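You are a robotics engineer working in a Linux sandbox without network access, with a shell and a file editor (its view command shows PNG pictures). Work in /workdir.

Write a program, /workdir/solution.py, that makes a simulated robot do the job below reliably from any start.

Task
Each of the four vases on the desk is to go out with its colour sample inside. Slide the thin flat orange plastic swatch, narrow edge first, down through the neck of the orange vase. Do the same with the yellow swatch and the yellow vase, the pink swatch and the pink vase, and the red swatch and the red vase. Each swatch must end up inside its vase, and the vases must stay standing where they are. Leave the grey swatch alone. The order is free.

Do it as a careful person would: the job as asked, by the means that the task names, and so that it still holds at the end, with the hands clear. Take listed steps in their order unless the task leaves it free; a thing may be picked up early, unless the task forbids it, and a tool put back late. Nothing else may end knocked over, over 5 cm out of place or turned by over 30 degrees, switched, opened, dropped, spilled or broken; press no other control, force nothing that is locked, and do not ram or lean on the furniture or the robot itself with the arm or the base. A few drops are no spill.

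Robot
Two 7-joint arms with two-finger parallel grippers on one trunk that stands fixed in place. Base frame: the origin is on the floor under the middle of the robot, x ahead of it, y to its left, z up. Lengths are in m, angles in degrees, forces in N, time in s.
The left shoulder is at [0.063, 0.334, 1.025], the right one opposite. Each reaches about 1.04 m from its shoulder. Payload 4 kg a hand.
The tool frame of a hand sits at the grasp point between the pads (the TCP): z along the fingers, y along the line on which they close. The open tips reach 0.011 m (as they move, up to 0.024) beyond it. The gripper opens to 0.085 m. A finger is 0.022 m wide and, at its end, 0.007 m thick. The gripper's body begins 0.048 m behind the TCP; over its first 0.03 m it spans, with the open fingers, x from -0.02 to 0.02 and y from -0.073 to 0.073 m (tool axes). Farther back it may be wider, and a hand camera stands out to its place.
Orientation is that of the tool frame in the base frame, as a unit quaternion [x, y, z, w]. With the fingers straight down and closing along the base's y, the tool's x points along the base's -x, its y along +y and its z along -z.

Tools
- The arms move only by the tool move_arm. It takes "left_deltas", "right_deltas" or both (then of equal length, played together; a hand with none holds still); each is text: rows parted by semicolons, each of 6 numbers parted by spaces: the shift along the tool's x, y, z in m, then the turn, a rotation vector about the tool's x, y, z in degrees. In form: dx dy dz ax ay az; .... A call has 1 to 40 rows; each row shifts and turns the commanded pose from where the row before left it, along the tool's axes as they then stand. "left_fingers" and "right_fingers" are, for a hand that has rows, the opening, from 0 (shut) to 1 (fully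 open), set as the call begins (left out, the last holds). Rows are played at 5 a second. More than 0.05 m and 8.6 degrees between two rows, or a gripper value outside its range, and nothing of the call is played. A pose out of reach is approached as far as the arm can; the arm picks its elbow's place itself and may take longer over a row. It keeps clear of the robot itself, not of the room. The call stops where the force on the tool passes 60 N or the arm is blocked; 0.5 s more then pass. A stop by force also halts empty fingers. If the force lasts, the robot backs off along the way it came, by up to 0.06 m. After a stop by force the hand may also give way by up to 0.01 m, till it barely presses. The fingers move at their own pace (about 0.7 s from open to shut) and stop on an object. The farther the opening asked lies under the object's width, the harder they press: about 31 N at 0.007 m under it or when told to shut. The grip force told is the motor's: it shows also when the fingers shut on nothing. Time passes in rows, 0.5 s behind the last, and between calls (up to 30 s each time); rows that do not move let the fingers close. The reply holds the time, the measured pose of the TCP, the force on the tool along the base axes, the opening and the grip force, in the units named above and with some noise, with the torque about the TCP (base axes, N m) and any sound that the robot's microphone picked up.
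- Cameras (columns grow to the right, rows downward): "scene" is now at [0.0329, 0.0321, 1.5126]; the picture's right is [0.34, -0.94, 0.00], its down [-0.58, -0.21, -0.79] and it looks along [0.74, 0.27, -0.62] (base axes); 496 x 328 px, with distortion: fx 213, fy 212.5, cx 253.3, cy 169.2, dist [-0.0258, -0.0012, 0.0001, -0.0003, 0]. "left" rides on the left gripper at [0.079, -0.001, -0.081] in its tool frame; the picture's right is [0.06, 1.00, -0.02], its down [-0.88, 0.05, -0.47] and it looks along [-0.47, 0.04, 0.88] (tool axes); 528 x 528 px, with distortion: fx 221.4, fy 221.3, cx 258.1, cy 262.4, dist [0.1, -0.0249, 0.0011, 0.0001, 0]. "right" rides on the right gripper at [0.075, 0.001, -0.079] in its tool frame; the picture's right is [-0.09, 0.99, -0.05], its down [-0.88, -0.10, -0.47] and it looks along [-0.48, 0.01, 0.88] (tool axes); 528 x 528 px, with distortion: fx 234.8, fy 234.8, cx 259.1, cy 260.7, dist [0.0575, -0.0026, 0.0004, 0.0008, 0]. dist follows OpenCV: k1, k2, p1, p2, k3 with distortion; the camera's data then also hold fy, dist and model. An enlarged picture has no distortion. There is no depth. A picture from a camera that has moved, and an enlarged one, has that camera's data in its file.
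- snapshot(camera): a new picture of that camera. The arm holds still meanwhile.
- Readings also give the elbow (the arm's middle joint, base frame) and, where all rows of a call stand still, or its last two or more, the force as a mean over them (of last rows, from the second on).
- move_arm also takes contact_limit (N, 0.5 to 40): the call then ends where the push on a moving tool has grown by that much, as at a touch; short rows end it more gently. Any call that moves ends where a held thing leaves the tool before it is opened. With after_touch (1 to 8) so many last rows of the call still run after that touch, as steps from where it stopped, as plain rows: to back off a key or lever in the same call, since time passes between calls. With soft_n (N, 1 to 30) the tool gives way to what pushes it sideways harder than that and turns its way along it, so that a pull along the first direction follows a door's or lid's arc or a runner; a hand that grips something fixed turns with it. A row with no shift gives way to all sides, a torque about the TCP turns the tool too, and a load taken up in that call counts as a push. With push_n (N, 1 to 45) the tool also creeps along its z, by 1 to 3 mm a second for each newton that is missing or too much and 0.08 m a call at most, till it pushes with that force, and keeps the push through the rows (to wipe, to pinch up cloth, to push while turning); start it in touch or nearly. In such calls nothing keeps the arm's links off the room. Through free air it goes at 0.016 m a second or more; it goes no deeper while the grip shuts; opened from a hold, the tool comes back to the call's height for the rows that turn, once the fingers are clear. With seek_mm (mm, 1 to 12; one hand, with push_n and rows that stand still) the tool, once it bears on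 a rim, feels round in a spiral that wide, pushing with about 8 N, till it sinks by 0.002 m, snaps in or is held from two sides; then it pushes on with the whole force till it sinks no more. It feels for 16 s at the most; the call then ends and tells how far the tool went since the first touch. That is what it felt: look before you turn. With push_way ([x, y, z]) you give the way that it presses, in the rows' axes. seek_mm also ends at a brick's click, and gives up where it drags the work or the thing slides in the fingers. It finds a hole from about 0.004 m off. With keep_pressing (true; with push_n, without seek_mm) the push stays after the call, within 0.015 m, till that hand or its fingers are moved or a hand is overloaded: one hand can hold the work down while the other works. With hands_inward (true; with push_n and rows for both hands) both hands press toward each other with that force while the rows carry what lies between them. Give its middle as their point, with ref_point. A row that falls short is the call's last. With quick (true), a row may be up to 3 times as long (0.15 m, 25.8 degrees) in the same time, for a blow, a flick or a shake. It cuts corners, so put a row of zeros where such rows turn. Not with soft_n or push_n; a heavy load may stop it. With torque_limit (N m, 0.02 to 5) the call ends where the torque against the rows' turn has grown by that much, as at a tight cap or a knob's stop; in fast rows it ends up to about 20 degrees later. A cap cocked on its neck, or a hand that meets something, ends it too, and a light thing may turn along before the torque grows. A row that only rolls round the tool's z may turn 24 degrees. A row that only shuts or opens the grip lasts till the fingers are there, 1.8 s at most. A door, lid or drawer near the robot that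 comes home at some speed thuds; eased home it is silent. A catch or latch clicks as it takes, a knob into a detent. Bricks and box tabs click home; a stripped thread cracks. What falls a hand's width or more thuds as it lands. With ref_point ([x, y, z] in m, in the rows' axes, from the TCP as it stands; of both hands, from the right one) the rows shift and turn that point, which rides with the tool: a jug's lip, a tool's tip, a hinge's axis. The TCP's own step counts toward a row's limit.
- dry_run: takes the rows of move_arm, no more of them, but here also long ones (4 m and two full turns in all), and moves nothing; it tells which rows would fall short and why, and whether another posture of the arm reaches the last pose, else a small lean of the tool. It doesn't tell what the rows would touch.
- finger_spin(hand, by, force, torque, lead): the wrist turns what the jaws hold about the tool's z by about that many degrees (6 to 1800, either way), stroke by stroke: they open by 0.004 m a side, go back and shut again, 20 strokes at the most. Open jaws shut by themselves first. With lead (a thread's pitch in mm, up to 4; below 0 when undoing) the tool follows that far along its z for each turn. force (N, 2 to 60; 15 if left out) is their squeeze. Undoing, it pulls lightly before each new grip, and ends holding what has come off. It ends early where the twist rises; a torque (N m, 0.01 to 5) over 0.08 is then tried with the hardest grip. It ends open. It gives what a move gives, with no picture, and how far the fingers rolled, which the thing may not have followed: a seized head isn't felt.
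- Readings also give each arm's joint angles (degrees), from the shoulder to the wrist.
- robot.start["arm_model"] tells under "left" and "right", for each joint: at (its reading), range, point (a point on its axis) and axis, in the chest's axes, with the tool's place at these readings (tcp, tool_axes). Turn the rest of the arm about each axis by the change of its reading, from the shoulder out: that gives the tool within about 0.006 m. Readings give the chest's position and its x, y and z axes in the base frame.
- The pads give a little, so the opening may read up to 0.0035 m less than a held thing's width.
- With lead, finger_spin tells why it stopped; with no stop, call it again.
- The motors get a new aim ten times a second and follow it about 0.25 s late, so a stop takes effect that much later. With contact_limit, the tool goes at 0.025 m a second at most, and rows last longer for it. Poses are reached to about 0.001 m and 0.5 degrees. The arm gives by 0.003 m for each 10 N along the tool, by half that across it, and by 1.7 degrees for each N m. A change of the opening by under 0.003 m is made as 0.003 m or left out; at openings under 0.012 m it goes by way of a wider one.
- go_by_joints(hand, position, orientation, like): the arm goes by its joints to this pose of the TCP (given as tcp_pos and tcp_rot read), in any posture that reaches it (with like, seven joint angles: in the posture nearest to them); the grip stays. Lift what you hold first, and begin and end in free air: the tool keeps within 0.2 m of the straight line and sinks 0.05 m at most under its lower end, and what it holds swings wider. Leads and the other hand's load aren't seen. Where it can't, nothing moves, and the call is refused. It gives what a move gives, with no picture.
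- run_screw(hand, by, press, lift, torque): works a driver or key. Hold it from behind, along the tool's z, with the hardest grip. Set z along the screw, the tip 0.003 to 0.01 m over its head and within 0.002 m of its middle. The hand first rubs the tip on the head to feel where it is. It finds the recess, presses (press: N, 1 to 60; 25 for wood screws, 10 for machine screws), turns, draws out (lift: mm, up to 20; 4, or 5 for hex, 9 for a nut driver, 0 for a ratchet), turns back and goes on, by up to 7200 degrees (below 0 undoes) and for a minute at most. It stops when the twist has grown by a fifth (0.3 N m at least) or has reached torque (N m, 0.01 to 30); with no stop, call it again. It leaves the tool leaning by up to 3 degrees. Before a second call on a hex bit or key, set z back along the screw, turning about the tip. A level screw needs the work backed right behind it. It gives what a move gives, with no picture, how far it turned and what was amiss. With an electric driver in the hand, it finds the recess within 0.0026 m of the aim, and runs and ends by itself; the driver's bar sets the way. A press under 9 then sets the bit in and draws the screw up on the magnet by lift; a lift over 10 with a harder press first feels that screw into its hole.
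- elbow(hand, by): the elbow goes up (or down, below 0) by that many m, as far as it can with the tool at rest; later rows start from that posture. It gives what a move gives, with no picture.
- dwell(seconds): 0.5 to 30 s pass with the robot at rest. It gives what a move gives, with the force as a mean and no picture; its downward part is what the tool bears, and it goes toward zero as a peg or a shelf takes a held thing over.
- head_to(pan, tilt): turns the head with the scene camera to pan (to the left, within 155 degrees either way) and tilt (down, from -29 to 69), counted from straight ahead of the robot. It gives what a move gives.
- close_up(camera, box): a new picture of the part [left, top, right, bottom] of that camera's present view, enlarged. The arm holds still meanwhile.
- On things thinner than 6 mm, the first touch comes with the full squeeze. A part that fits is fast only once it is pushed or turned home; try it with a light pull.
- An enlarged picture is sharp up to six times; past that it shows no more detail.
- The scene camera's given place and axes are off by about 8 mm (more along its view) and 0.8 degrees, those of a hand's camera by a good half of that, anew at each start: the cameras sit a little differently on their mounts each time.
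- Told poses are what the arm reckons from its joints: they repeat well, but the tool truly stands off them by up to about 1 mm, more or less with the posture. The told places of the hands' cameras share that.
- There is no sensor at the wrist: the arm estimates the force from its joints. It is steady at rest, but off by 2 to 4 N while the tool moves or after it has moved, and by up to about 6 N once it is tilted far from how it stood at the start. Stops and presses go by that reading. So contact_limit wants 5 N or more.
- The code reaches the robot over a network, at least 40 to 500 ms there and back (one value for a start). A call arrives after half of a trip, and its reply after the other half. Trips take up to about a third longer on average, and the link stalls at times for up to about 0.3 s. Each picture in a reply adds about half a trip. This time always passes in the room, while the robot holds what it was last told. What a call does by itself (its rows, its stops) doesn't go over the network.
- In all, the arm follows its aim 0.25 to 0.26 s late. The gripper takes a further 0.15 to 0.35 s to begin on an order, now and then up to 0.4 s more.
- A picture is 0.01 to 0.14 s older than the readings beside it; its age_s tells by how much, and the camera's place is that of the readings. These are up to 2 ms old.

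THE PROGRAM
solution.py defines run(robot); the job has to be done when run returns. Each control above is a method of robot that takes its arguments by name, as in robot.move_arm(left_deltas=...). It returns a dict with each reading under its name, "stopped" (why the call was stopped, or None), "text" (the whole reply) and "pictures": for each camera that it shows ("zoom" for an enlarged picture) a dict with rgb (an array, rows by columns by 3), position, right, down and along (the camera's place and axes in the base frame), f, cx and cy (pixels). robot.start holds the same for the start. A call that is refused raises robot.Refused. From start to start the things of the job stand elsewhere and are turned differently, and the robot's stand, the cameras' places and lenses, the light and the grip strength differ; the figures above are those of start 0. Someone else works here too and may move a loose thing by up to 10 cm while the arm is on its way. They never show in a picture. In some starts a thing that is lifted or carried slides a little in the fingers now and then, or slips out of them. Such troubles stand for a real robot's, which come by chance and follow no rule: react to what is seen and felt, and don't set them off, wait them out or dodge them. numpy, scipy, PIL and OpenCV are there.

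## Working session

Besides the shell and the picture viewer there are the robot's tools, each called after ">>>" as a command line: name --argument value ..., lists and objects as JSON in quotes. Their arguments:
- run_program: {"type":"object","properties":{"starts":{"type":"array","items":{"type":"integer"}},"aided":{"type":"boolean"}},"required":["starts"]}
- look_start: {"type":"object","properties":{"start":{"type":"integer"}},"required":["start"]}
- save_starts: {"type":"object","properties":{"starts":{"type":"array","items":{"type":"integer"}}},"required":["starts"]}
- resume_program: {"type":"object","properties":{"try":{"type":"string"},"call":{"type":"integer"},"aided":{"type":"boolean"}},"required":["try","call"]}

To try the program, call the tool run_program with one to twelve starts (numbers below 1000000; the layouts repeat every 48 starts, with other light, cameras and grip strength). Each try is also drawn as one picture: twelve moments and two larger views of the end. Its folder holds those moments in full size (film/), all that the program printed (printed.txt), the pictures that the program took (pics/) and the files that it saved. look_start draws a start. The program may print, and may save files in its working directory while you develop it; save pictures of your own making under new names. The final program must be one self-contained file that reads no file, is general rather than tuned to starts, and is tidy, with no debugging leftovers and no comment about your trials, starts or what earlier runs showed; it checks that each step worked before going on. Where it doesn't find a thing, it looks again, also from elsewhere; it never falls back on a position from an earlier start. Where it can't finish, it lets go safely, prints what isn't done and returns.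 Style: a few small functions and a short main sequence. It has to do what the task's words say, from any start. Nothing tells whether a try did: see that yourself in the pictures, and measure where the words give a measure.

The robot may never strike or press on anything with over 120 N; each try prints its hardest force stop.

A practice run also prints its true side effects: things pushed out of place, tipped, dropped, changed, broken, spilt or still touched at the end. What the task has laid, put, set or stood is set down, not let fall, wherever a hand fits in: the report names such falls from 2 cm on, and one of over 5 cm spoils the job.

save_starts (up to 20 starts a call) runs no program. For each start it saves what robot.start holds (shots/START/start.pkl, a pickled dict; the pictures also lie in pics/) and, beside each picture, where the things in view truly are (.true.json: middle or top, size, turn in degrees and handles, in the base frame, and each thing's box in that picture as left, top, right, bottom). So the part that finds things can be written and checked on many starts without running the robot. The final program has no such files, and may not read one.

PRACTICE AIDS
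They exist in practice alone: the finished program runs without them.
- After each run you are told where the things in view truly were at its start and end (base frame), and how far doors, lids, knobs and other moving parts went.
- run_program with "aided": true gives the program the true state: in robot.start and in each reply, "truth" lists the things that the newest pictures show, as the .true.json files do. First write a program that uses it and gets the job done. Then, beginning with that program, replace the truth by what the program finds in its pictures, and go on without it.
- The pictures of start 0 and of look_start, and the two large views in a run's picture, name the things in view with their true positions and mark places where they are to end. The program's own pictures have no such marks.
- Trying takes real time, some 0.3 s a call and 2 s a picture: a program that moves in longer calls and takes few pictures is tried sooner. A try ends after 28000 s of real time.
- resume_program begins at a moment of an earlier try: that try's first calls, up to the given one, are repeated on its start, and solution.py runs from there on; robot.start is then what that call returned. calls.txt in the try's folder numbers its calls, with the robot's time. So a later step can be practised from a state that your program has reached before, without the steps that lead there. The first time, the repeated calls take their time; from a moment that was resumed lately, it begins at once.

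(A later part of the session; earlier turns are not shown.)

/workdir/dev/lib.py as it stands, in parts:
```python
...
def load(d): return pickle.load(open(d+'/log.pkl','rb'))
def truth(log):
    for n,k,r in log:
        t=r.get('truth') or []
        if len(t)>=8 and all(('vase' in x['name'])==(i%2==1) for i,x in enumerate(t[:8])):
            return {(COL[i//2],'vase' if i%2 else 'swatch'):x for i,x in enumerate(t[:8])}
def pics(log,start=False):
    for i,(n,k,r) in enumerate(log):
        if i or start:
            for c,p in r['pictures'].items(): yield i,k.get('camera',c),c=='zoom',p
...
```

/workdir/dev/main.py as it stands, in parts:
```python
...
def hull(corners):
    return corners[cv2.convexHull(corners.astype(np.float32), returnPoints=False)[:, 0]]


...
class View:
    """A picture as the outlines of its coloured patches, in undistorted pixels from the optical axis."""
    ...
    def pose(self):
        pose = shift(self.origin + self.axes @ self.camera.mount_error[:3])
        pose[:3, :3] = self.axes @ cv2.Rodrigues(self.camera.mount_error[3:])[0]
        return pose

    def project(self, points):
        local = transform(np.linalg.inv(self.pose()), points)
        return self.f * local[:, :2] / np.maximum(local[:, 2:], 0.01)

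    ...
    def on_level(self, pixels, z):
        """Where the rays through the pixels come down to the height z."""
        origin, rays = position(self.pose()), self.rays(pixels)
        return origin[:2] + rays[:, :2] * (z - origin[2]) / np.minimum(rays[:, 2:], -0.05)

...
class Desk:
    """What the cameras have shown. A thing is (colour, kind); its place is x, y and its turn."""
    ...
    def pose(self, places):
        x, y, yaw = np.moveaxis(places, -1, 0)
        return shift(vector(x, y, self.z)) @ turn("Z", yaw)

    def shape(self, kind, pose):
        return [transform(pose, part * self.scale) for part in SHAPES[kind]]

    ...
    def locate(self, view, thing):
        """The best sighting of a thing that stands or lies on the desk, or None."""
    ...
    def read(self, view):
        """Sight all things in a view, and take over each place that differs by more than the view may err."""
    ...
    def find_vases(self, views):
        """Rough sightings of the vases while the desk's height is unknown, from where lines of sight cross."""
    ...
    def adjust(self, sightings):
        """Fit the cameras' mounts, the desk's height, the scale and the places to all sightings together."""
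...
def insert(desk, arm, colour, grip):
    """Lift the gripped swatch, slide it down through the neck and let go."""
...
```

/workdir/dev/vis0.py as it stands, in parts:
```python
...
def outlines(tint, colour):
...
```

```bash
cd /workdir && sed -n 420,900p dev/main.py; cat dev/rec.py; cat dev/lib.py; cat dev/calib.py
```

```text
        poses = shift(vector(0, 0, np.maximum(z - position(poses)[..., 2], 0))) @ poses
        x, y, up = np.moveaxis(self.links(poses)[1] - self.shoulder, -1, 0)
        allowed = np.sqrt(np.maximum((self.upper + self.fore - 0.02) ** 2 - up ** 2, 0))
        excess = np.maximum(1 - allowed / np.hypot(x, y), 0)
        return shift(vector(-excess * x, -excess * y, 0)) @ poses

    def arrived(self, pose):
        there = not self.reply["stopped"] and alike(self.pose(), pose, 0.005, 2)
        self.aim = pose if there else self.pose()
        return there

    def swing(self, pose, joints):
        orientation = Rotation.from_matrix(pose[:3, :3]).as_quat()
        self.reply = self.robot.go_by_joints(hand=self.hand, position=position(pose).tolist(),
                                             orientation=orientation.tolist(), like=joints.tolist())
        return self.arrived(pose)

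    def move(self, pose, step=0.025, **options):
        """Go straight to a pose; tells whether the tool got there."""
        offset, rotation = difference(self.aim, pose)
        count = min(39, 1 + int(max(np.linalg.norm(offset) / step, np.linalg.norm(rotation) / 6)))
        turned = Rotation.from_rotvec(np.outer(np.arange(count) / count, rotation), True)
        rows = [np.r_[along, rotation] / count for along in turned.inv().apply(offset @ self.aim[:3, :3])]
        text = "; ".join(" ".join(f"{value:.6f}" for value in row) for row in (*rows, np.zeros(6)))
        self.reply = self.robot.move_arm(**{f"{self.hand}_deltas": text}, **options)
        return self.arrived(pose)

    def touch_down(self, depth):
        """Sink slowly by up to this depth; tells whether something was met."""
        self.move(shift(-depth * UP) @ self.aim, 0.0015, contact_limit=6)
        return bool(self.reply["stopped"])

    def set_jaws(self, opening):
        self.move(self.aim, **{f"{self.hand}_fingers": float(min(opening / FULL_OPENING, 1))})


# ---------------------------------------------------------------- planning

def clearance(desk, arm, poses, elbow, opening, ignore=(), held=None):
    """The least room round hand, forearm and held swatch (given in the tool frame), for each pose."""
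    fingers, finger_radii = finger_balls(opening)
    body = transform(poses, BODY_BALLS[:, :3])
    wrist = position(poses) - arm.tool * poses[..., :3, 2]
    balls = [(transform(poses, fingers), finger_radii), (body, BODY_BALLS[:, 3]),
             (np.linspace(wrist, elbow, 6, axis=-2), np.full(6, FOREARM_RADIUS))]
    if held is not None:
        spine = vector(np.linspace(-1, 1, 3) * (LENGTH - WIDTH) / 2 * desk.scale, 0, 0)
        balls.append((transform(poses @ held, spine), np.full(3, 0.6 * WIDTH * desk.scale)))
    centres, radii = np.concatenate([b[0] for b in balls], -2), np.concatenate([b[1] for b in balls])
    x, y, z = np.moveaxis(centres, -1, 0)
    gaps = [np.maximum(desk.left_limit - y, 0.55 - x), arm.side * y + 0.25]
    girth = desk.scale * np.interp((z - desk.z) / desk.scale, *np.transpose(VASE_RINGS[1::2]))
    for thing, place in desk.places.items():
        if thing in ignore:
            continue
        if thing[1] == "vase":
            beside = np.hypot(x - place[0], y - place[1]) - girth
            gaps.append(np.hypot(np.maximum(beside, 0), np.maximum(z - desk.rim_z(), 0)))
        else:
            beyond = abs(transform(np.linalg.inv(desk.pose(place)), centres))
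            beyond -= desk.scale * np.array([LENGTH / 2, WIDTH / 2, THICKNESS])
            gaps.append(3 * np.linalg.norm(np.maximum(beyond, 0), axis=-1) - 2 * radii + 0.005)  # may pass closer
    return np.minimum((np.min(gaps, 0) - radii).min(-1), (body[..., 2] - BODY_BALLS[:, 3]).min(-1) - desk.z)


def crowding(room):
    return np.where(room < 0.006, np.inf, (np.maximum(0.03 - room, 0) / 0.008) ** 2)


def path_cost(desk, arm, paths, opening, ignore=(), held=None):
    """Grows as a path passes close to things, stretches the arm or straightens the wrist; inf: impossible."""
    elbow, wrist = arm.links(paths)
    spare = arm.upper + arm.fore - np.linalg.norm(wrist - arm.shoulder, axis=-1).max(-1)
    bend = np.degrees(np.arccos((unit(wrist - elbow) * paths[..., :3, 2]).sum(-1).clip(-1, 1)))
    cost = crowding(clearance(desk, arm, paths, elbow, opening, ignore, held).min(-1))
    cost += (np.maximum(0.02 - spare, 0) / 0.01) ** 2 + (np.maximum(20 - bend.min(-1), 0) / 10) ** 2
    return np.where((spare < 0.004) | (bend.max(-1) > arm.limits[5] - 8), np.inf, cost)


def descents(desk, arm, poses):
    """Straight paths from above the vases down to the poses."""
    return np.linspace(arm.raised(poses, desk.rim_z() + 0.08), poses, 7, axis=-3)


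def grips(desk, arm, colour, places, skews, tilts, offsets):
    """Ways to pinch a swatch with the pads' lower corners on the desk, with their costs.

    The hand leans by a tilt toward the swatch's length turned by a skew; the pads close at an offset
    (a share of the length) from the middle. At a skew of 90 degrees they close on the two ends.
    """
    end, skew, tilt, offset = grid((0, 180), skews, tilts, offsets)
    slant = np.radians(abs(skew) % 90)
    width = desk.scale * np.where(skew == 90, LENGTH, WIDTH)
    needed = width / np.cos(slant) + PAD_WIDTH * np.tan(slant)
    opening = np.minimum(needed + 0.016, FULL_OPENING)
    spot = desk.pose(places)[..., None, :, :] @ turn("Z", end) @ shift(vector(offset * LENGTH * desk.scale, 0, 0))
    poses = spot @ leaning(skew, tilt) @ shift(vector(PAD_WIDTH / 2 * np.sign(tilt), 0, -tip_reach(width)))
    cost = path_cost(desk, arm, descents(desk, arm, poses), opening[:, None], [(colour, "swatch")])
    cost += 4 * slant ** 2 + ((needed + 0.016 - opening) / 0.005) ** 2
    if desk.mat is not None:
        pads = transform(spot @ turn("Z", skew), vector(0, np.outer(opening / 2 + 0.008, (-1, 1)), 0))
        on_mat = outside(desk.mat, pads[..., :2]) < 0.004
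        cost += 8 * (on_mat[..., 0] != on_mat[..., 1]) * (outside(desk.mat, places[..., None, :2]) > -0.004)
    cost[..., (opening - needed < 0.005) | ((skew == 90) & (offset != 0))] = np.inf
    return Grip(poses, opening, width, cost + ((tilt - 30) / 25) ** 2 + abs(offset))


def end_grips(desk, arm, colour, places):
    """Grips at one end, from which the swatch can be hung upright."""
    return grips(desk, arm, colour, places, [0], np.arange(15, 56, 5), [-0.33])


def shifting_grips(desk, arm, colour, place):
    return grips(desk, arm, colour, place, (-50, -35, -18, 0, 18, 35, 50, 90), np.arange(-25, 56, 5), (-0.3, 0, 0.3))


def cheapest(costs, count):
    return [index for index in np.argsort(costs)[:count] if np.isfinite(costs[index])]


def best_grips(choice, count):
    return [Grip(*(field[index] for field in choice)) for index in cheapest(choice.cost, count)]


def handy_places(desk, arm, colour):
    """Free places near a swatch, off the mat's edge, where it could be gripped at its end; with their costs."""
    x, y, yaw = grid(np.arange(-0.21, 0.07, 0.03), np.arange(-0.21, 0.22, 0.03), np.arange(-50, 51, 25))
    places = vector(x, y, yaw) + desk.places[colour, "swatch"] * [1, 1, 0]
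    free = outside(desk.top, places[:, :2]) < 0.01
    if desk.mat is not None:
        free &= abs(outside(desk.mat, places[:, :2])) > 0.55 * LENGTH * desk.scale
    for thing, other in desk.places.items():
        if thing != (colour, "swatch"):
            free &= np.linalg.norm(places[:, :2] - other[:2], axis=1) > 1.15 * LENGTH * desk.scale
    if not free.any():
        raise Setback("there is no free place to shift the swatch to")
    return places[free], end_grips(desk, arm, colour, places[free]).cost.min(-1) + 8 * np.hypot(x, y)[free]


def plan_shift(desk, arm, colour, grip, places, costs):
    """The best path, just above the desk, that takes the gripped swatch to one of the places; and its cost."""
    start = desk.places[colour, "swatch"]
    held = np.linalg.inv(grip.pose) @ desk.pose(start)
    turns = wrap(places[:, 2] - start[2], 180)
    stages = np.linspace(start, np.column_stack([places[:, :2], start[2] + turns]), 7, axis=1)
    paths = shift(0.01 * UP) @ desk.pose(stages) @ np.linalg.inv(held)
    with_retreat = np.concatenate([paths[:, 1:], descents(desk, arm, paths[:, -1])], 1)
    costs = costs + abs(turns) / 90 + path_cost(desk, arm, with_retreat, grip.opening, [(colour, "swatch")])
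    costs += path_cost(desk, arm, paths[:, 1:], grip.width, [thing for thing in desk.places if thing[1] == "swatch"], held)
    return paths[np.argmin(costs)], costs.min()


def plan_grip(desk, arm, colour):
    """The grip to take, and whether the swatch can go into its vase with it."""
    place = desk.places[colour, "swatch"]
    options = [(grip.cost, grip, True) for grip in best_grips(end_grips(desk, arm, colour, place), 1)]
    if not options or options[0][0] > 6:
        places, costs = handy_places(desk, arm, colour)
        options += [(3 + grip.cost + plan_shift(desk, arm, colour, grip, places, costs)[1] / 3, grip, False)
                    for grip in best_grips(shifting_grips(desk, arm, colour, place), 20)]
    cost, grip, final = min(options, key=lambda option: option[0], default=(np.inf, None, None))
    if np.isinf(cost):
        raise Setback("the swatch can't be gripped where it lies")
    return grip, final


def entries(desk, colour, held, headings):
    """Paths of the tool that lower the held swatch upright into its vase till the fingers near the rim."""
    lower_end = shift(desk.scale * np.array([LENGTH / 2, 0, THICKNESS / 2]))
    hanging = turn("ZY", headings + 180, 90) @ np.linalg.inv(held @ lower_end)
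    fingers, radii = finger_balls(WIDTH * desk.scale)
    depth = (transform(hanging, fingers)[..., 2] - radii).min() - 0.004
    x, y, _ = desk.places[colour, "vase"]
    return shift(vector(x, y, desk.rim_z() + np.linspace(HOVER, -depth, 4))) @ hanging[..., None, :, :]


def swing_cost(desk, arm, joints, held):
    """The cost of going by the joints to the first of these postures, and on through the others."""
    poses, elbow = arm.sweep(joints[0])
    room = clearance(desk, arm, poses, elbow, arm.reading("grip_width"), held=held)
    margin = (arm.limits - abs(joints)).min()
    if margin < 4 or room.min() < min(room[0] - 0.005, 0.02):
        return np.inf
    travel = abs(joints[0] - arm.reading("joint angles")).max() + np.ptp(joints, axis=0).max()
    detour = np.linalg.norm(position(poses - np.linspace(poses[0], poses[-1], len(poses))), axis=1).max()
    astray = 0 if held is None else max(outside(desk.top, position(poses @ held)[:, :2]).max(), 0)
    return (travel / 90 + abs(joints[0, [2, 4]]).sum() / 150 + (max(35 - margin, 0) / 15) ** 2
            + (max(0.04 - room.min(), 0) / 0.01) ** 2 + (detour / 0.1) ** 2 + astray / 0.015)


# ---------------------------------------------------------------- steps

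def travel(desk, arm, paths, costs=(0,), held=None):
    """Go by the joints to the start of the best of the paths, in a posture fit for all of it; gives its index."""
    options = [(costs[index] + swing_cost(desk, arm, joints, held), index, joints[0]) for index in cheapest(costs, 16)
               for swivel in (0, -25, 25) for joints in arm.postures(paths[index], swivel)]
    for _, index, joints in (options[k] for k in cheapest([option[0] for option in options], 6)):
        try:
            if arm.swing(paths[index][0], joints):
                return index
        except arm.robot.Refused:
            continue
        raise Setback(f"the arm did not arrive ({arm.reply['stopped']})")
    raise Setback("the arm has no clear way")


def go_to(desk, arm, path):
    """Take the empty hand to the start of a path; if there is no direct way, by way of its home."""
    try:
        travel(desk, arm, [path])
    except Setback:
        arm.move(arm.raised(arm.aim, position(arm.home)[2]))
        travel(desk, arm, [arm.home[None]])
        travel(desk, arm, [path])


def park(desk, arm):
    if not alike(arm.aim, arm.home, 0.01, 3):
        go_to(desk, arm, arm.home[None])


def views_of(desk, arm, spot):
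    """Pictures of a spot on the desk by the hand's camera, from the right, the left and straight above."""
    for heading, tilt, roll, ahead in ((30, 30, -40, 0), (-30, 30, 40, 0), (0, 22, 0, 0.05)):
        tool = leaning(heading, tilt, roll)
        sight, camera = transform(tool, np.array([(-0.25, 0, 1), HAND_CAMERA]))
        pose = shift(np.r_[spot[0] + ahead, spot[1], desk.z] + sight * 0.42 / sight[2] - camera) @ tool
        try:
            go_to(desk, arm, arm.raised(pose, 0)[None])
        except Setback:
            continue
        yield desk.view(arm.hand)


def survey(desk, arms):
    """Find the desk and the things on it from afar, then closely from several sides."""
    for arm in arms:
        park(desk, arm)
    for ahead, pan in ((0, 0), (-0.08, 10), (0.05, -10)):
        desk.robot.head_to(pan=pan, tilt=45)
        for arm in arms:
            arm.move(shift([ahead, 0, 0]) @ arm.home)
        views = [desk.view(name) for name in desk.cameras]
        sightings = desk.find_vases(views)
        if len({seen.thing for seen in sightings}) >= 3:
            break
    else:
        raise Setback("the vases were not found")
    desk.adjust(sightings)
    sightings = [seen for view in views for seen in desk.read(view)]
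    desk.measure_top(views)
    for arm in arms:
        own = sorted(desk.places.values(), key=lambda place: -arm.side * place[1])[:len(desk.places) // 2]
        for view in views_of(desk, arm, np.mean(own, 0)):
            sightings += desk.read(view)
        park(desk, arm)
    desk.adjust(sightings)
    desk.measure_top(views[1:])


def search(desk, arm, thing, around):
    """Look for a thing round a place, from farther and farther off it."""
    for offset in ((0, 0), (-0.1, 0.2), (-0.1, -0.2)):
        for view in views_of(desk, arm, around[:2] + offset):
            if any(seen.thing == thing for seen in desk.read(view)):
                return
    raise Setback(f"the {thing[1]} is not to be seen on the desk")


def approach(desk, arm, colour, grip):
    """Come down over the swatch, looking again on the way; gives the grip as the last look corrects it."""
    swatch = (colour, "swatch")
    go_to(desk, arm, descents(desk, arm, grip.pose))
    arm.set_jaws(FULL_OPENING)
    for height in (0.035, 0.01):
        before = desk.places[swatch]
        if swatch not in desk.look("scene", arm.hand) and height < 0.02:
            del desk.places[swatch]
            raise Setback("the swatch is not where it was")
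        now = np.r_[desk.places[swatch][:2], before[2] + wrap(desk.places[swatch][2] - before[2], 180)]
        pose = desk.pose(now) @ np.linalg.inv(desk.pose(before)) @ grip.pose
        way = np.linspace(shift(position(arm.aim - pose)) @ pose, pose, 7)
        room = clearance(desk, arm, way, arm.links(way)[0], grip.opening, [swatch]).min()
        if not alike(pose, grip.pose, 0.012, 8) or room < 0.003:
            raise Setback("things have moved")
        grip = grip._replace(pose=pose)
        arm.set_jaws(grip.opening)
        if not arm.move(pose + (way[0] - pose) * height / position(way[0] - pose)[2], height / 1.5):
            raise Setback("the hand did not get down to the swatch")
    return grip


def pinch(arm, grip):
    """Feel for the surface with the open fingers, then close them just clear of it."""
    arm.move(shift(0.008 * UP) @ grip.pose)
    if not arm.touch_down(0.03):
        raise Setback("the desk was not felt")
    growth = (tip_reach(grip.width) - tip_reach(arm.reading("grip_width"))) * -grip.pose[2, 2]
    pose = shift((position(arm.aim - grip.pose)[2] + growth + 0.0006) * UP) @ grip.pose
    arm.move(pose)
    arm.set_jaws(grip.width - 0.009)
    arm.taken_at = pose
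    if not arm.holds():
        raise Setback("the fingers missed the swatch")
    return grip._replace(pose=pose)


def set_down(desk, arm):
    if arm.holds():
        arm.touch_down(0.05)
        arm.move(shift(0.0005 * UP) @ arm.aim)
    arm.set_jaws(arm.reading("grip_width") + 0.014)
    arm.move(descents(desk, arm, arm.aim)[0])


def shift_swatch(desk, arm, colour, grip):
    """Carry the gripped swatch, just above the desk, to where it can be gripped at its end."""
    desk.look("scene", arm.hand)
    path, cost = plan_shift(desk, arm, colour, grip, *handy_places(desk, arm, colour))
    if np.isinf(cost) or not all(arm.move(pose, 0.012) and arm.holds() for pose in path[::2]):
        raise Setback("the swatch could not be shifted all the way")
    set_down(desk, arm)
    arm.set_jaws(FULL_OPENING)
    del desk.places[colour, "swatch"]
    desk.look(arm.hand)


def held_pose(desk, arm, view, colour, expected):
    """The pose of the held swatch in the tool frame, as the hand's camera shows it."""
    def moved(values):
        return expected @ shift(values[:3]) @ turn("XYZ", *values[3:])

    tool = arm.pose()
    fits = [view.fit(lambda values: desk.shape("swatch", tool @ moved(values)), np.zeros(6),
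                     (0.01, 0.002, 0.004, 2, 8, 5), outline) for outline in view.outlines[colour]
            if view.misfit(desk.shape("swatch", tool @ expected), outline).min() < 5]
    values, _, share = max(fits, key=lambda fit: fit[2], default=(None, None, 0))
    if share < 0.55 or not arm.holds():
        raise Setback("the swatch is not seen in the fingers")
    return moved(values)


def line_up(desk, arm, colour, held):
    """Hang the swatch over the vase's mouth till the pictures agree that it is; gives the way in."""
    headings, vase = np.arange(-180, 180, 15), (colour, "vase")
    heading = None
    for _ in range(8):
        desk.look("scene")
        view = desk.view(arm.hand)
        seen = {sighting.thing for sighting in desk.read(view)}
        held = held_pose(desk, arm, view, colour, held)
        paths = entries(desk, colour, held, headings)
        costs = path_cost(desk, arm, paths, WIDTH * desk.scale + 0.012, [vase])
        if heading is None or np.isinf(costs[heading]) or not alike(arm.aim, paths[heading, 0], 0.03, 20):
            heading = travel(desk, arm, paths, costs, held)
        elif vase not in seen:
            heading = travel(desk, arm, paths, costs + 20 * (abs(wrap(headings - headings[heading])) < 40), held)
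        elif alike(arm.aim, paths[heading, 0], 0.005, 5):
            return paths[heading]
        else:
            arm.move(paths[heading, 0], 0.01)
    raise Setback("the swatch could not be lined up with the vase")


def insert(desk, arm, colour, grip):
    """Lift the gripped swatch, slide it down through the neck and let go."""
    vase = (colour, "vase")
    place = desk.places.pop((colour, "swatch"))
    heading = np.degrees(np.arctan2(grip.pose[1, 0], grip.pose[0, 0]))
    held = np.linalg.inv(grip.pose) @ desk.pose(np.r_[place[:2], heading])
    if not (arm.move(descents(desk, arm, arm.aim)[0]) and arm.holds()):
        raise Setback("the swatch slipped out")
    for _ in range(3):
        path = line_up(desk, arm, colour, held)
        target = desk.places[vase][:2]
        arm.move(shift((0.008 - HOVER) * UP) @ path[0], 0.01)
        entered = arm.holds() and arm.move(path[-1], 0.004, contact_limit=7)
        if not arm.holds():
            raise Setback("the swatch slipped out")
        desk.look("scene", arm.hand)
        if entered and np.linalg.norm(desk.places[vase][:2] - target) < 0.01:
            arm.set_jaws(grip.width + 0.012)
            arm.move(path[0])
            if (colour, "swatch") in desk.look(arm.hand):
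                raise Setback("the swatch fell beside the vase")
            return
        arm.move(path[0], 0.01)
    raise Setback("the swatch did not go into the neck")


def withdraw(desk, arm, colour):
    """After a setback: rise clear of the vases, put back what is still held, and look again."""
    if arm.holds() and position(arm.aim)[2] > desk.rim_z():
        arm.move(arm.raised(arm.aim, desk.rim_z() + 0.15))
        go_to(desk, arm, np.linspace(arm.raised(arm.taken_at, desk.rim_z() + 0.15), arm.taken_at, 7))
        arm.move(descents(desk, arm, arm.taken_at)[-2])
    if arm.holds():
        set_down(desk, arm)
    arm.move(descents(desk, arm, arm.aim)[0])
    arm.set_jaws(FULL_OPENING)
    desk.look("scene", arm.hand)


def deliver(desk, arm, colour):
    """Take one swatch to its vase, shifting it on the desk first as often as that is needed."""
    for _ in range(4):
        for thing in ((colour, "vase"), (colour, "swatch")):
            if thing not in desk.places:
                around = desk.places.get((colour, "vase"), position(arm.home)) + [0.1, 0, 0]
                search(desk, arm, thing, around)
        grip, final = plan_grip(desk, arm, colour)
        grip = approach(desk, arm, colour, grip)
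        felt = pinch(arm, grip)
        if final:
            return insert(desk, arm, colour, grip)
        shift_swatch(desk, arm, colour, felt)
    raise Setback("the swatch could not be brought to a handy place")


def attempt(desk, arms, colour):
    """One try at one colour with the nearer arm; tells whether the swatch is in its vase."""
    side = sum(place[1] for thing, place in desk.places.items() if thing[0] == colour)
    arm, other = arms if side > 0 else arms[::-1]
    park(desk, other)
    try:
        deliver(desk, arm, colour)
    except Setback as setback:
        print(f"{colour}: {setback}")
        withdraw(desk, arm, colour)
        return False
    return True


def run(robot):
    desk, arms = Desk(robot), [Arm(robot, "left"), Arm(robot, "right")]
    to_do = list(COLOURS)
    try:
        survey(desk, arms)
        for _ in range(ROUNDS):
            for colour in list(to_do):
                if attempt(desk, arms, colour):
                    to_do.remove(colour)
        for arm in arms:
            park(desk, arm)
    except (Setback, robot.Refused) as trouble:
        print(f"Stopped: {trouble}")
    print(f"Not in their vases: {', '.join(to_do)}" if to_do else "All four swatches are in their vases.")

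# ---- DEV RECORDER
import pickle as _pickle, time as _time
class _Rec:
    def __init__(s, robot):
        s.r = robot; s.start = robot.start; s.Refused = robot.Refused; s.log = [('start', {}, s.plain(robot.start))]
    def plain(s, r):
        return {a: (b if a != 'pictures' else {c: dict(p) for c, p in b.items()}) for a, b in r.items()}
    def __getattr__(s, name):
        def f(**k):
            try:
                r = getattr(s.r, name)(**k)
            except s.Refused as e:
                print('REFUSED', name, k, e); raise
            s.log.append((name, k, s.plain(r)))
            hand = k.get('hand') or ('left' if 'left_deltas' in k else 'right' if 'right_deltas' in k else None)
            if hand and 'time' in r:
                extra = [l for l in r['text'].split('\n') if not l.startswith(('left_', 'right_', 'chest', 'head', 'time')) and 'joints allow' not in l]
                print(f'  #{len(s.log)-1} t={r["time"]} {name} {hand[0]}', r[hand+'_tcp_pos'], np.round(r[hand+'_joint angles']).astype(int), 'w', r[hand+'_grip_width'], 'F', r[hand+'_force'],
                      ('like', np.round(k['like']).astype(int).tolist()) if 'like' in k else '', r['stopped'] or '', extra or '')
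            return r
        return f
_run = run
def run(robot):
    rec = _Rec(robot)
    try:
        _run(rec)
    finally:
        _pickle.dump(rec.log, open('log.pkl', 'wb'))
        print(' '*2600+'.')
import pickle,glob,numpy as np,cv2
COL=['orange','yellow','pink','red']
def load(d): return pickle.load(open(d+'/log.pkl','rb'))
def truth(log):
    for n,k,r in log:
        t=r.get('truth') or []
        if len(t)>=8 and all(('vase' in x['name'])==(i%2==1) for i,x in enumerate(t[:8])):
            return {(COL[i//2],'vase' if i%2 else 'swatch'):x for i,x in enumerate(t[:8])}
def pics(log,start=False):
    for i,(n,k,r) in enumerate(log):
        if i or start:
            for c,p in r['pictures'].items(): yield i,k.get('camera',c),c=='zoom',p
def proj(c,P):
    d=np.atleast_2d(P)-c['position']; R=np.array([c['right'],c['down'],c['along']])
    K=np.array([[c['f'],0,c['cx']],[0,c.get('fy',c['f']),c['cy']],[0,0,1]])
    return cv2.projectPoints(d@R.T,np.zeros(3),np.zeros(3),K,np.array(c.get('dist',np.zeros(5)),float))[0][:,0]
import sys,time; sys.path.insert(0,'dev')
from lib import *
import main as M
np.set_printoptions(suppress=True, linewidth=200)
for d in sorted(glob.glob('runs/00[78]*')):
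    log=load(d); T=truth(log); t0=time.time()
    desk=M.Desk(None)
    V=[M.View(desk.cameras[cam],p) for i,cam,zoom,p in pics(log) if (cam!='scene')!=zoom and i<21]
    S=desk.find_vases(V[:3]); z0=desk.z; n0=len(S); desk.adjust(S); z1,s1=desk.z,desk.scale
    per=[desk.read(v) for v in V]; S=sum(per,[]); t1=time.time()
    desk.adjust(S); desk.measure_top(V[1:3])
    z=T['red','vase']['foot_top_z']; sc=T['red','vase']['size'][2]/.13
    E=np.array([desk.places[k][:2]-T[k]['centre'][:2] for k in T])*1e3
    Y=[M.wrap(desk.places[k][2]-T[k]['yaw'],180) for k in T if k[1]=='swatch']
    print(d[-7:],n0,[len(p) for p in per],'z',np.round((np.array([z0,z1,desk.z])-z[0])*1e3,1),'rim',round((desk.rim_z()-z[1])*1e3,1),'sc',np.round([s1/sc,desk.scale/sc],3),'xy',E.mean(0).round(1),abs(E).max(0).round(1),'yaw',np.abs(Y).max().round(1),'grey',desk.places.get(('grey','swatch'),np.zeros(3)).round(2)[:2],np.round(cv2.minAreaRect(desk.mat)[1],2),round(t1-t0),round(time.time()-t1))
```

View /workdir/start0/pics/000_scene.png

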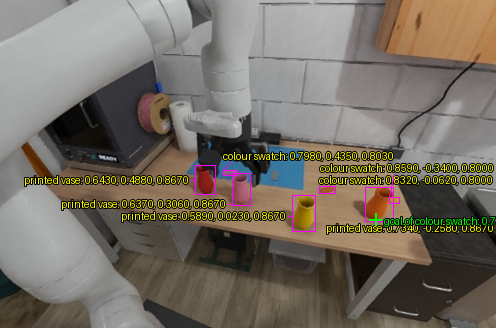

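```bash
cd /workdir && ls runs | head -50; ls runs/008_start12 runs/008_start12/pics; cat solution.py | head -80
```

```text
003_start0
004_start0
005_start0
006_start17
007_start17
008_start0
008_start10
008_start12
008_start13
008_start14
008_start18
008_start20
008_start22
008_start24
008_start28
008_start3
008_start8
runs/008_start12:
calls.txt
film
film.png
log.pkl
pics
printed.txt
solution.py

runs/008_start12/pics:
000_left.json
000_left.png
000_right.json
000_right.png
000_scene.json
000_scene.png
006_scene.json
006_scene.png
007_zoom.json
007_zoom.png
008_left.json
008_left.png
009_right.json
009_right.png
012_left.json
012_left.png
015_left.json
015_left.png
018_left.json
018_left.png
022_right.json
022_right.png
025_right.json
025_right.png
028_right.json
028_right.png
import numpy as np
from scipy.spatial.transform import Rotation
UP = np.array([0.0, 0.0, 1.0])
def turn(axes, *angles):
    a = np.stack(np.broadcast_arrays(*angles), -1).astype(float)
    return Rotation.from_euler(axes, a.reshape(-1, len(axes)), degrees=True).as_matrix().reshape(*a.shape[:-1], 3, 3)
def unit(v): return v/np.linalg.norm(v, axis=-1, keepdims=True)
def tool_axes(heading, tilt, roll=0): return turn('ZYZ', heading, 180-np.asarray(tilt), 180+np.asarray(roll))
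def tip_z(w): return np.sqrt(0.0572**2-(w/2-0.0052)**2)-0.0328
def wrap(a): return (a+180) % 360-180
class Kin:
    def __init__(self, start, hand):
        m = start['arm_model'][hand]; pt = np.array(m['point'])
        self.shoulder = np.array([*pt[0, :2], pt[1, 2]])+start['chest position']
        self.upper, self.fore, self.hand = (np.linalg.norm(b-a) for a, b in ((pt[1], pt[3]), (pt[3], pt[5]), (pt[5], m['tcp'])))
        s = 1 if hand == 'left' else -1
        self.sign = np.array([-s, 1, s, 1, s, 1, s]); self.range = np.array(m['range'])
    def fk(self, q):
        q = (np.asarray(q)*self.sign).T
        A = turn('ZYZ', *q[:3]); B = A@turn('Y', q[3]); R = B@turn('ZYZ', q[4], q[5], q[6]+180)
        elbow = self.shoulder+self.upper*A[..., 2]
        return elbow+self.fore*B[..., 2]+self.hand*R[..., 2], R, elbow
    def ik(self, p, R, swivel=0):
        v = p-self.hand*R[:, 2]-self.shoulder; d = np.linalg.norm(v); v = v/d
        a = np.arccos(np.clip((self.upper**2+d*d-self.fore**2)/(2*self.upper*d), -1, 0.9999))
        side = unit(np.cross(UP, v)); s = np.radians(swivel)
        out = np.cos(s)*np.cross(v, side)+np.sin(s)*side
        z = np.cos(a)*v+np.sin(a)*out; y = np.cross(out, v)
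        A = np.c_[np.cross(y, z), y, z]
        q4 = np.degrees(np.arccos(unit(v*d-self.upper*z)@z))
        qa = Rotation.from_matrix(A).as_euler('ZYZ', degrees=True)
        if abs(qa[0]) > 110: qa = wrap(qa*[1, -1, 1]+[180, 0, 180])
        qb = Rotation.from_matrix((A@turn('Y', q4)).T@R).as_euler('ZYZ', degrees=True)+[0, 0, 180]
        return [wrap(np.r_[qa, q4, w])*self.sign for w in (qb, qb*[1, -1, 1]+[180, 0, 180])], d
def hand_balls(w):
    t, h = tip_z(w), w/2
    finger = [(-0.0075, h+0.0035, t-0.0035, 0.005), (0.0075, h+0.0035, t-0.0035, 0.005), (0, h+0.005, t-0.018, 0.012),
              (0, h+0.007, t-0.03, 0.013), (0, h+0.014, t-0.05, 0.022), (0, h/2+0.032, -0.05, 0.022), (0, 0.046+0.15*h, -0.07, 0.022)]
    body = [(0, 0, -0.07, 0.033), *((0, 0, z, 0.041) for z in np.arange(-0.1, -0.26, -0.025)), (0, 0, -0.28, 0.052), (0, 0, -0.31, 0.06),
            (-0.03, 0, -0.093, 0.022), (-0.03, 0, -0.11, 0.022), (0.08, 0, -0.096, 0.027), *((0.058, y, -0.148, 0.025) for y in (-0.03, 0, 0.03))]
    return np.array([*finger, *(np.array(finger)*[1, -1, 1, 1]), *body])
def run(robot):
    st = {'r': robot.start}
    K = {h: Kin(robot.start, h) for h in ('left', 'right')}
    def swing(h, p, R):
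        q0 = np.array(st['r'][h+'_joint angles'])
        qs = [q for s in (0, -25, 25) for q in K[h].ik(np.array(p), R, s)[0] if abs(q[6]) < 160 and abs(q[4]) < 160]
        q = min(qs, key=lambda q: np.abs(q-q0).max()+abs(q[2])+0.8*abs(q[4]))
        st['r'] = robot.go_by_joints(hand=h, position=list(map(float, p)), orientation=Rotation.from_matrix(R).as_quat().tolist(), like=q.tolist())
    def go(h, p1, R1, step=0.04, **k):
        p0 = np.array(st['r'][h+'_tcp_pos']); R = Rotation.from_quat(st['r'][h+'_tcp_rot'])
        rv = (R.inv()*Rotation.from_matrix(R1)).as_rotvec()
        n = max(1, int(np.ceil(max(np.linalg.norm(p1-p0)/step, np.degrees(np.linalg.norm(rv))/7.5))))
        out = []
        for i in range(n):
            out.append(' '.join(f'{v:.5f}' for v in [*R.inv().apply((p1-p0)/n), *np.degrees(rv/n)])); R = R*Rotation.from_rotvec(rv/n)
        st['r'] = robot.move_arm(**{h+'_deltas': '; '.join(out)}, **k)
        print('     err', np.round((st['r'][h+'_tcp_pos']-p1)*1000, 1), np.round((Rotation.from_quat(st['r'][h+'_tcp_rot'])*Rotation.from_matrix(R1).inv()).as_rotvec(degrees=True), 2))
    T = robot.start['truth']
    V = np.array([t['centre'] for t in T if 'vase' in t['name']]); z = [t for t in T if 'vase' in t['name']][0]['foot_top_z'][0]
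    def zoom(c, P, a):
        d = np.array(P)-c['position']; u = np.array([c['cx']+c['f']*(d@c['right'])/(d@c['along']), c['cy']+c['f']*(d@c['down'])/(d@c['along'])])
        robot.close_up(camera='scene', box=[int(u[0]-a), int(u[1]-a*.66), int(u[0]+a), int(u[1]+a*.66)])
    robot.head_to(pan=0, tilt=45)
    for h, s in (('right', -1), ('left', 1)):
        swing(h, [0.52, 0.3*s, 1.17], tool_axes(-15*s, 45))
    c = robot.snapshot(camera='scene')['pictures']['scene']
    zoom(c, c['position']+c['along'], 0.66*c['f'])
    for h in K: robot.snapshot(camera=h)
    for h, s, C in (('left', 1, V[2:].mean(0)), ('right', -1, V[:2].mean(0))):
        C = np.array([C[0], C[1], z])
        for hd, tilt, roll in ((30, 30, -40), (0, 25, 0), (-30, 30, 40)):
            R = tool_axes(hd, tilt, roll); ray = R@[-0.25, 0, 1]
            swing(h, C+[0.07, 0.04*s, 0.03]+ray*0.39/ray[2]-R@[0.079, 0, -0.08], R); robot.snapshot(camera=h)
        if h == 'left': swing(h, [0.52, 0.3*s, 1.17], tool_axes(-15*s, 45))
    return
    h = 'right'
    cc = np.array([0.834, -0.134, 0.689]); u = turn('Z', -2)[:, 0]
    G = tool_axes(-2, 35)
    P = cc-u*(0.032-0.010)-G@[-0.011, 0, tip_z(0.027)]
```

```bash
cd /workdir && cat dev/mont.py; python3 dev/mont.py /tmp/m.png 3 1 runs/008_start12/pics/008_left.png runs/008_start12/pics/009_right.png runs/008_start12/pics/015_left.png runs/008_start13/pics/008_left.png runs/008_start13/pics/009_right.png runs/008_start14/pics/015_left.png
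```

```text
import sys,numpy as np
from PIL import Image
out=sys.argv[1]; cols=int(sys.argv[2]); sc=float(sys.argv[3]); fs=sys.argv[4:]
ims=[Image.open(f).convert('RGB') for f in fs]
ims=[i.resize((int(i.width*sc),int(i.height*sc)),Image.LANCZOS) for i in ims]
w=max(i.width for i in ims); rows=[ims[k:k+cols] for k in range(0,len(ims),cols)]
H=sum(max(i.height for i in r) for r in rows)
M=Image.new('RGB',(w*cols,H)); y=0
for r in rows:
    for k,i in enumerate(r): M.paste(i,(k*w,y))
    y+=max(i.height for i in r)
M.save(out)
```

View /tmp/m.png

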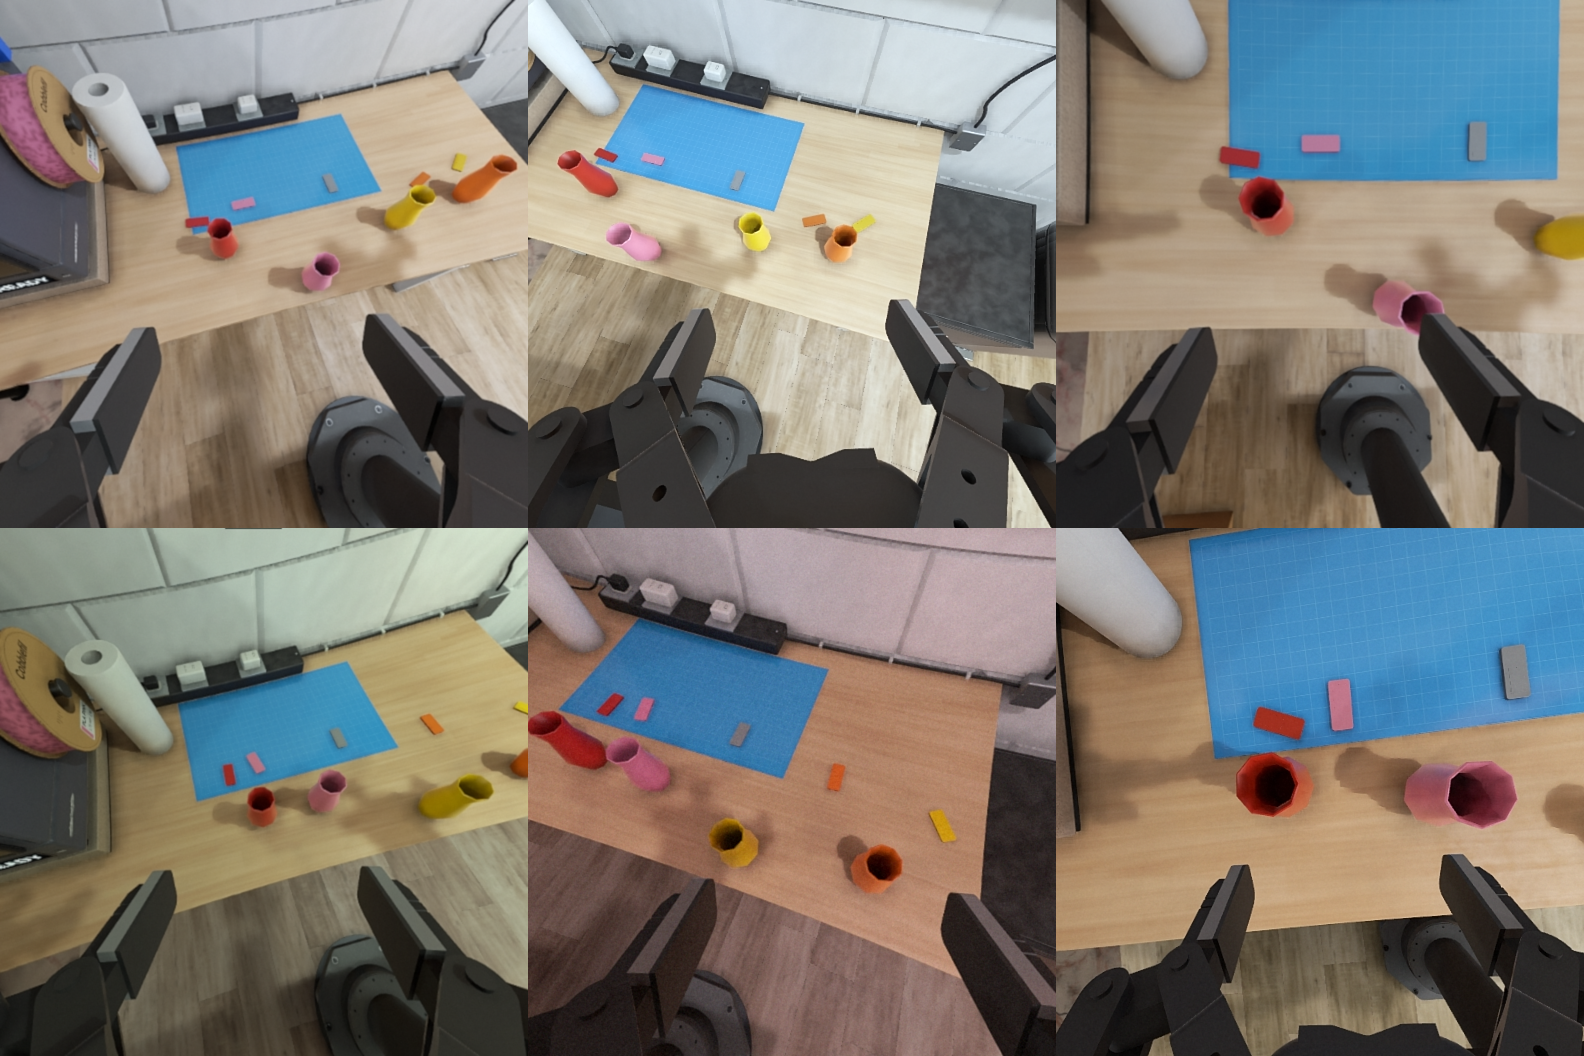

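```bash
cd /workdir && cat > dev/t1.py <<'E'
import sys,time; sys.path.insert(0,'dev')
from lib import *
import main as M
np.set_printoptions(suppress=True, linewidth=200)
for d in sys.argv[1:]:
    log=load(d); T=truth(log)
    desk=M.Desk(None)
    P=[(i,cam,p) for i,cam,zoom,p in pics(log) if (cam!='scene')!=zoom and i<21]
    V=[M.View(desk.cameras[cam],p) for i,cam,p in P]
    S=desk.find_vases(V[:3]); desk.adjust(S)
    per=[desk.read(v) for v in V]; desk.adjust(sum(per,[]))
    print(d)
    for (i,cam,p),v in zip(P,V):
        out=[]
        for th in [*T,('grey','swatch')]:
            if cam=='scene' and th[1]=='swatch': continue
            s=desk.locate(v,th)
            if s:
                edge=M.hull(v.project(np.vstack(desk.shape(th[1],desk.pose(s.place)))))
                share=len(s.outline)/abs(edge-np.roll(edge,1,0)).max(1).sum()
                out.append(f"{th[0][0]}{th[1][0]} {np.round((s.place[:2]-T[th]['centre'][:2])*1e3).astype(int) if th in T else s.place[:2].round(2)} {share:.2f}")
        mat=np.round(cv2.minAreaRect(v.on_level(max(v.outlines['blue'],key=len),desk.z).astype(np.float32))[1],2) if v.outlines['blue'] else None
        print(' ',i,cam[0],' '.join(out),mat)
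    print('  final',' '.join(f"{th[0][0]}{th[1][0]} {np.round((desk.places[th][:2]-T[th]['centre'][:2])*1e3,1)}" for th in T))
E
OMP_NUM_THREADS=1 python3 dev/t1.py runs/008_start{12,13,14,22}
```

```text
runs/008_start12
  5 s ov [0 0] 0.96 yv [ 0 -1] 0.95 pv [0 1] 0.96 rv [-1  2] 0.92 [0.54 0.31]
  6 l os [0 2] 0.60 ov [0 0] 1.11 ys [1 0] 1.00 yv [ 0 -1] 1.12 ps [1 1] 0.83 pv [0 1] 0.96 rs [0 2] 0.75 rv [-1  1] 0.92 gs [ 0.89 -0.04] 0.92 [0.54 0.31]
  7 r os [1 1] 0.89 ov [1 0] 0.80 ys [0 1] 0.75 yv [0 0] 0.96 ps [1 3] 0.86 pv [0 1] 0.98 rs [1 5] 0.88 rv [0 1] 0.95 gs [ 0.89 -0.04] 0.96 [0.54 0.31]
  9 l os [1 1] 1.00 ys [1 0] 1.05 yv [0 0] 1.12 ps [1 2] 0.91 pv [0 1] 0.93 rs [0 3] 0.67 rv [0 1] 0.78 gs [ 0.89 -0.04] 0.96 [0.54 0.31]
  11 l ps [1 1] 0.94 pv [-1  1] 0.69 rs [0 3] 0.96 rv [0 1] 0.75 gs [ 0.89 -0.04] 1.04 [0.54 0.29]
  13 l ps [1 1] 0.92 pv [0 1] 0.94 rs [0 3] 0.75 rv [0 1] 0.75 gs [ 0.89 -0.04] 1.05 [0.45 0.31]
  16 r os [1 0] 0.97 ov [1 0] 0.78 ys [0 0] 0.94 yv [0 0] 1.04 gs [ 0.89 -0.04] 1.02 [0.19 0.31]
  18 r os [1 0] 0.96 ov [ 1 -1] 0.76 ys [1 1] 0.97 yv [0 0] 0.79 gs [ 0.89 -0.04] 1.03 [0.21 0.42]
  20 r os [1 0] 0.94 ov [0 0] 0.85 ys [0 0] 0.94 yv [-1  0] 0.90 gs [0.53 0.1 ] 0.72 [0.54 0.31]
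  final os [0.9 0.4] ov [ 0.4 -0.4] ys [0.6 0.3] yv [-0.2 -0.2] ps [0.5 1.3] pv [-0.4  0.8] rs [1.  3.5] rv [-0.1  1.4]
runs/008_start13
  5 s ov [ 0 -1] 0.97 yv [0 0] 0.97 pv [-1 -1] 0.95 rv [1 0] 0.87 [0.57 0.35]
  6 l os [ 2 -2] 1.03 yv [1 0] 1.13 ps [2 0] 0.84 pv [ 0 -1] 0.96 rs [3 0] 0.74 rv [1 0] 0.92 gs [ 0.86 -0.02] 0.88 [0.57 0.39]
  7 r os [ 2 -1] 0.94 ov [ 1 -2] 0.96 ys [ 2 -2] 1.03 yv [ 0 -1] 1.02 ps [3 1] 0.89 pv [ 0 -1] 1.11 rs [4 2] 0.73 rv [ 0 -1] 0.81 gs [ 0.86 -0.02] 0.88 [0.57 0.39]
  9 l os [-7 -3] 0.89 yv [ 0 -1] 0.82 ps [2 0] 0.89 pv [0 0] 0.99 rs [2 1] 0.85 rv [0 0] 0.88 gs [ 0.86 -0.02] 0.91 [0.57 0.35]
  11 l ps [2 0] 0.94 pv [ 0 -1] 1.01 rs [2 1] 0.88 rv [0 0] 0.93 gs [ 0.86 -0.02] 1.01 [0.57 0.35]
  13 l ps [2 0] 0.88 pv [0 0] 1.04 rs [3 1] 0.81 rv [0 0] 0.84 gs [ 0.86 -0.02] 0.98 [0.57 0.4 ]
  16 r os [ 1 -1] 0.99 ov [ 1 -1] 0.98 ys [ 2 -1] 1.01 yv [ 0 -1] 1.07 gs [ 0.86 -0.02] 1.03 [0.19 0.35]
  18 r os [ 1 -1] 1.02 ov [ 1 -1] 0.90 ys [ 2 -1] 1.07 yv [0 0] 1.02 gs [ 0.86 -0.01] 1.05 [0.18 0.38]
  20 r os [ 2 -1] 0.97 ov [ 0 -1] 1.00 ys [ 2 -1] 1.05 yv [0 0] 1.04 pv [-1  0] 0.61 gs [ 0.86 -0.01] 0.95 [0.59 0.36]
  final os [ 1.  -1.1] ov [ 0.4 -1.2] ys [ 2.5 -1.8] yv [ 0.2 -0.5] ps [1.4 0.1] pv [-0.1 -0.5] rs [2.5 0.9] rv [-0.  -0.2]
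runs/008_start14
  5 s ov [-1  1] 0.91 yv [0 0] 0.95 pv [0 1] 0.93 rv [0 0] 0.89 [0.36 0.64]
  6 l os [-1  1] 1.04 yv [-1  0] 1.02 ps [2 0] 0.91 pv [0 0] 0.97 rs [3 1] 0.81 rv [1 0] 0.87 gs [0.85 0.13] 0.95 [0.36 0.64]
  7 r os [-1  1] 0.72 ov [-1  1] 0.81 ys [-1  1] 1.00 yv [-1  0] 1.03 gs [0.85 0.13] 1.02 [0.36 0.48]
  9 l os [-2  0] 1.02 ps [ 1 -1] 0.93 pv [0 0] 0.98 rs [2 0] 0.67 rv [0 0] 0.71 gs [0.85 0.13] 0.77 [0.36 0.64]
  11 l ps [1 0] 0.95 pv [1 0] 0.92 rs [2 0] 0.94 rv [1 1] 0.71 gs [0.85 0.13] 1.01 [0.36 0.57]
  13 l ps [1 0] 0.94 pv [0 1] 0.92 rs [2 0] 0.67 rv [0 0] 0.79 gs [0.85 0.13] 0.99 [0.36 0.52]
  16 r os [-1  1] 0.99 ov [-1  1] 0.79 ys [-1  1] 0.65 yv [-1  0] 0.97 [0.12 0.36]
  18 r os [-2  1] 1.01 ov [-1  1] 0.81 ys [-1  1] 0.64 yv [0 0] 0.84 gs [0.85 0.13] 1.04 [0.17 0.34]
  20 r os [-2  1] 0.97 ov [-1  1] 0.94 ys [-1  2] 0.69 yv [-1  0] 0.95 gs [0.81 0.4 ] 0.63 [0.36 0.51]
  final os [-1.7  0.9] ov [-1.3  1.1] ys [-1.3  1.4] yv [-0.9  0.3] ps [ 0.6 -0.2] pv [0.2 0.6] rs [1.7 0.2] rv [0.3 0.3]
runs/008_start22
  5 s ov [ 0 -2] 0.97 yv [ 0 -2] 0.98 pv [ 0 -1] 0.95 rv [-1  0] 0.89 [0.33 0.58]
  6 l os [ 0 -2] 0.92 ov [ 1 -2] 1.08 ys [ 1 -3] 0.97 yv [ 0 -2] 1.05 ps [0 0] 0.87 pv [ 0 -1] 0.82 rs [-2 -1] 0.68 gs [0.87 0.16] 0.94 [0.33 0.57]
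  7 r ov [ 0 -1] 0.91 ys [-1 -2] 0.85 yv [ 0 -2] 1.08 gs [0.87 0.16] 0.92 [0.33 0.5 ]
  9 l os [ 0 -2] 0.94 ys [ 1 -3] 0.93 ps [1 0] 0.92 pv [ 1 -1] 0.78 rs [1 0] 0.87 gs [0.87 0.16] 0.95 [0.33 0.57]
  11 l ps [0 0] 0.95 pv [ 0 -1] 0.75 rs [0 0] 0.90 rv [-1  0] 0.77 gs [0.87 0.16] 1.03 [0.28 0.57]
  13 l ps [ 1 -1] 0.92 pv [ 0 -1] 0.83 rs [2 0] 0.80 gs [0.87 0.16] 0.80 [0.33 0.45]
  16 r os [-2 -1] 0.97 ov [ 0 -1] 0.87 yv [ 0 -2] 1.02 gs [0.87 0.16] 0.99 [0.33 0.22]
  18 r os [-2 -2] 1.00 ov [ 0 -1] 0.96 ys [-1 -2] 1.00 yv [ 0 -2] 0.99 gs [0.87 0.16] 1.01 [0.33 0.23]
  20 r os [-1 -2] 0.99 ov [ 0 -1] 1.03 ys [-1 -2] 0.75 yv [ 0 -2] 1.02 ps [1 0] 1.00 pv [ 0 -2] 0.62 gs [ 0.54 -0.13] 0.65 [0.33 0.51]
  final os [-1.3 -1.6] ov [-0.1 -1.1] ys [-1.1 -1.8] yv [-0.3 -2. ] ps [ 0.4 -0.1] pv [-0.1 -1. ] rs [3.6 1.6] rv [-0.6 -0.2]
```

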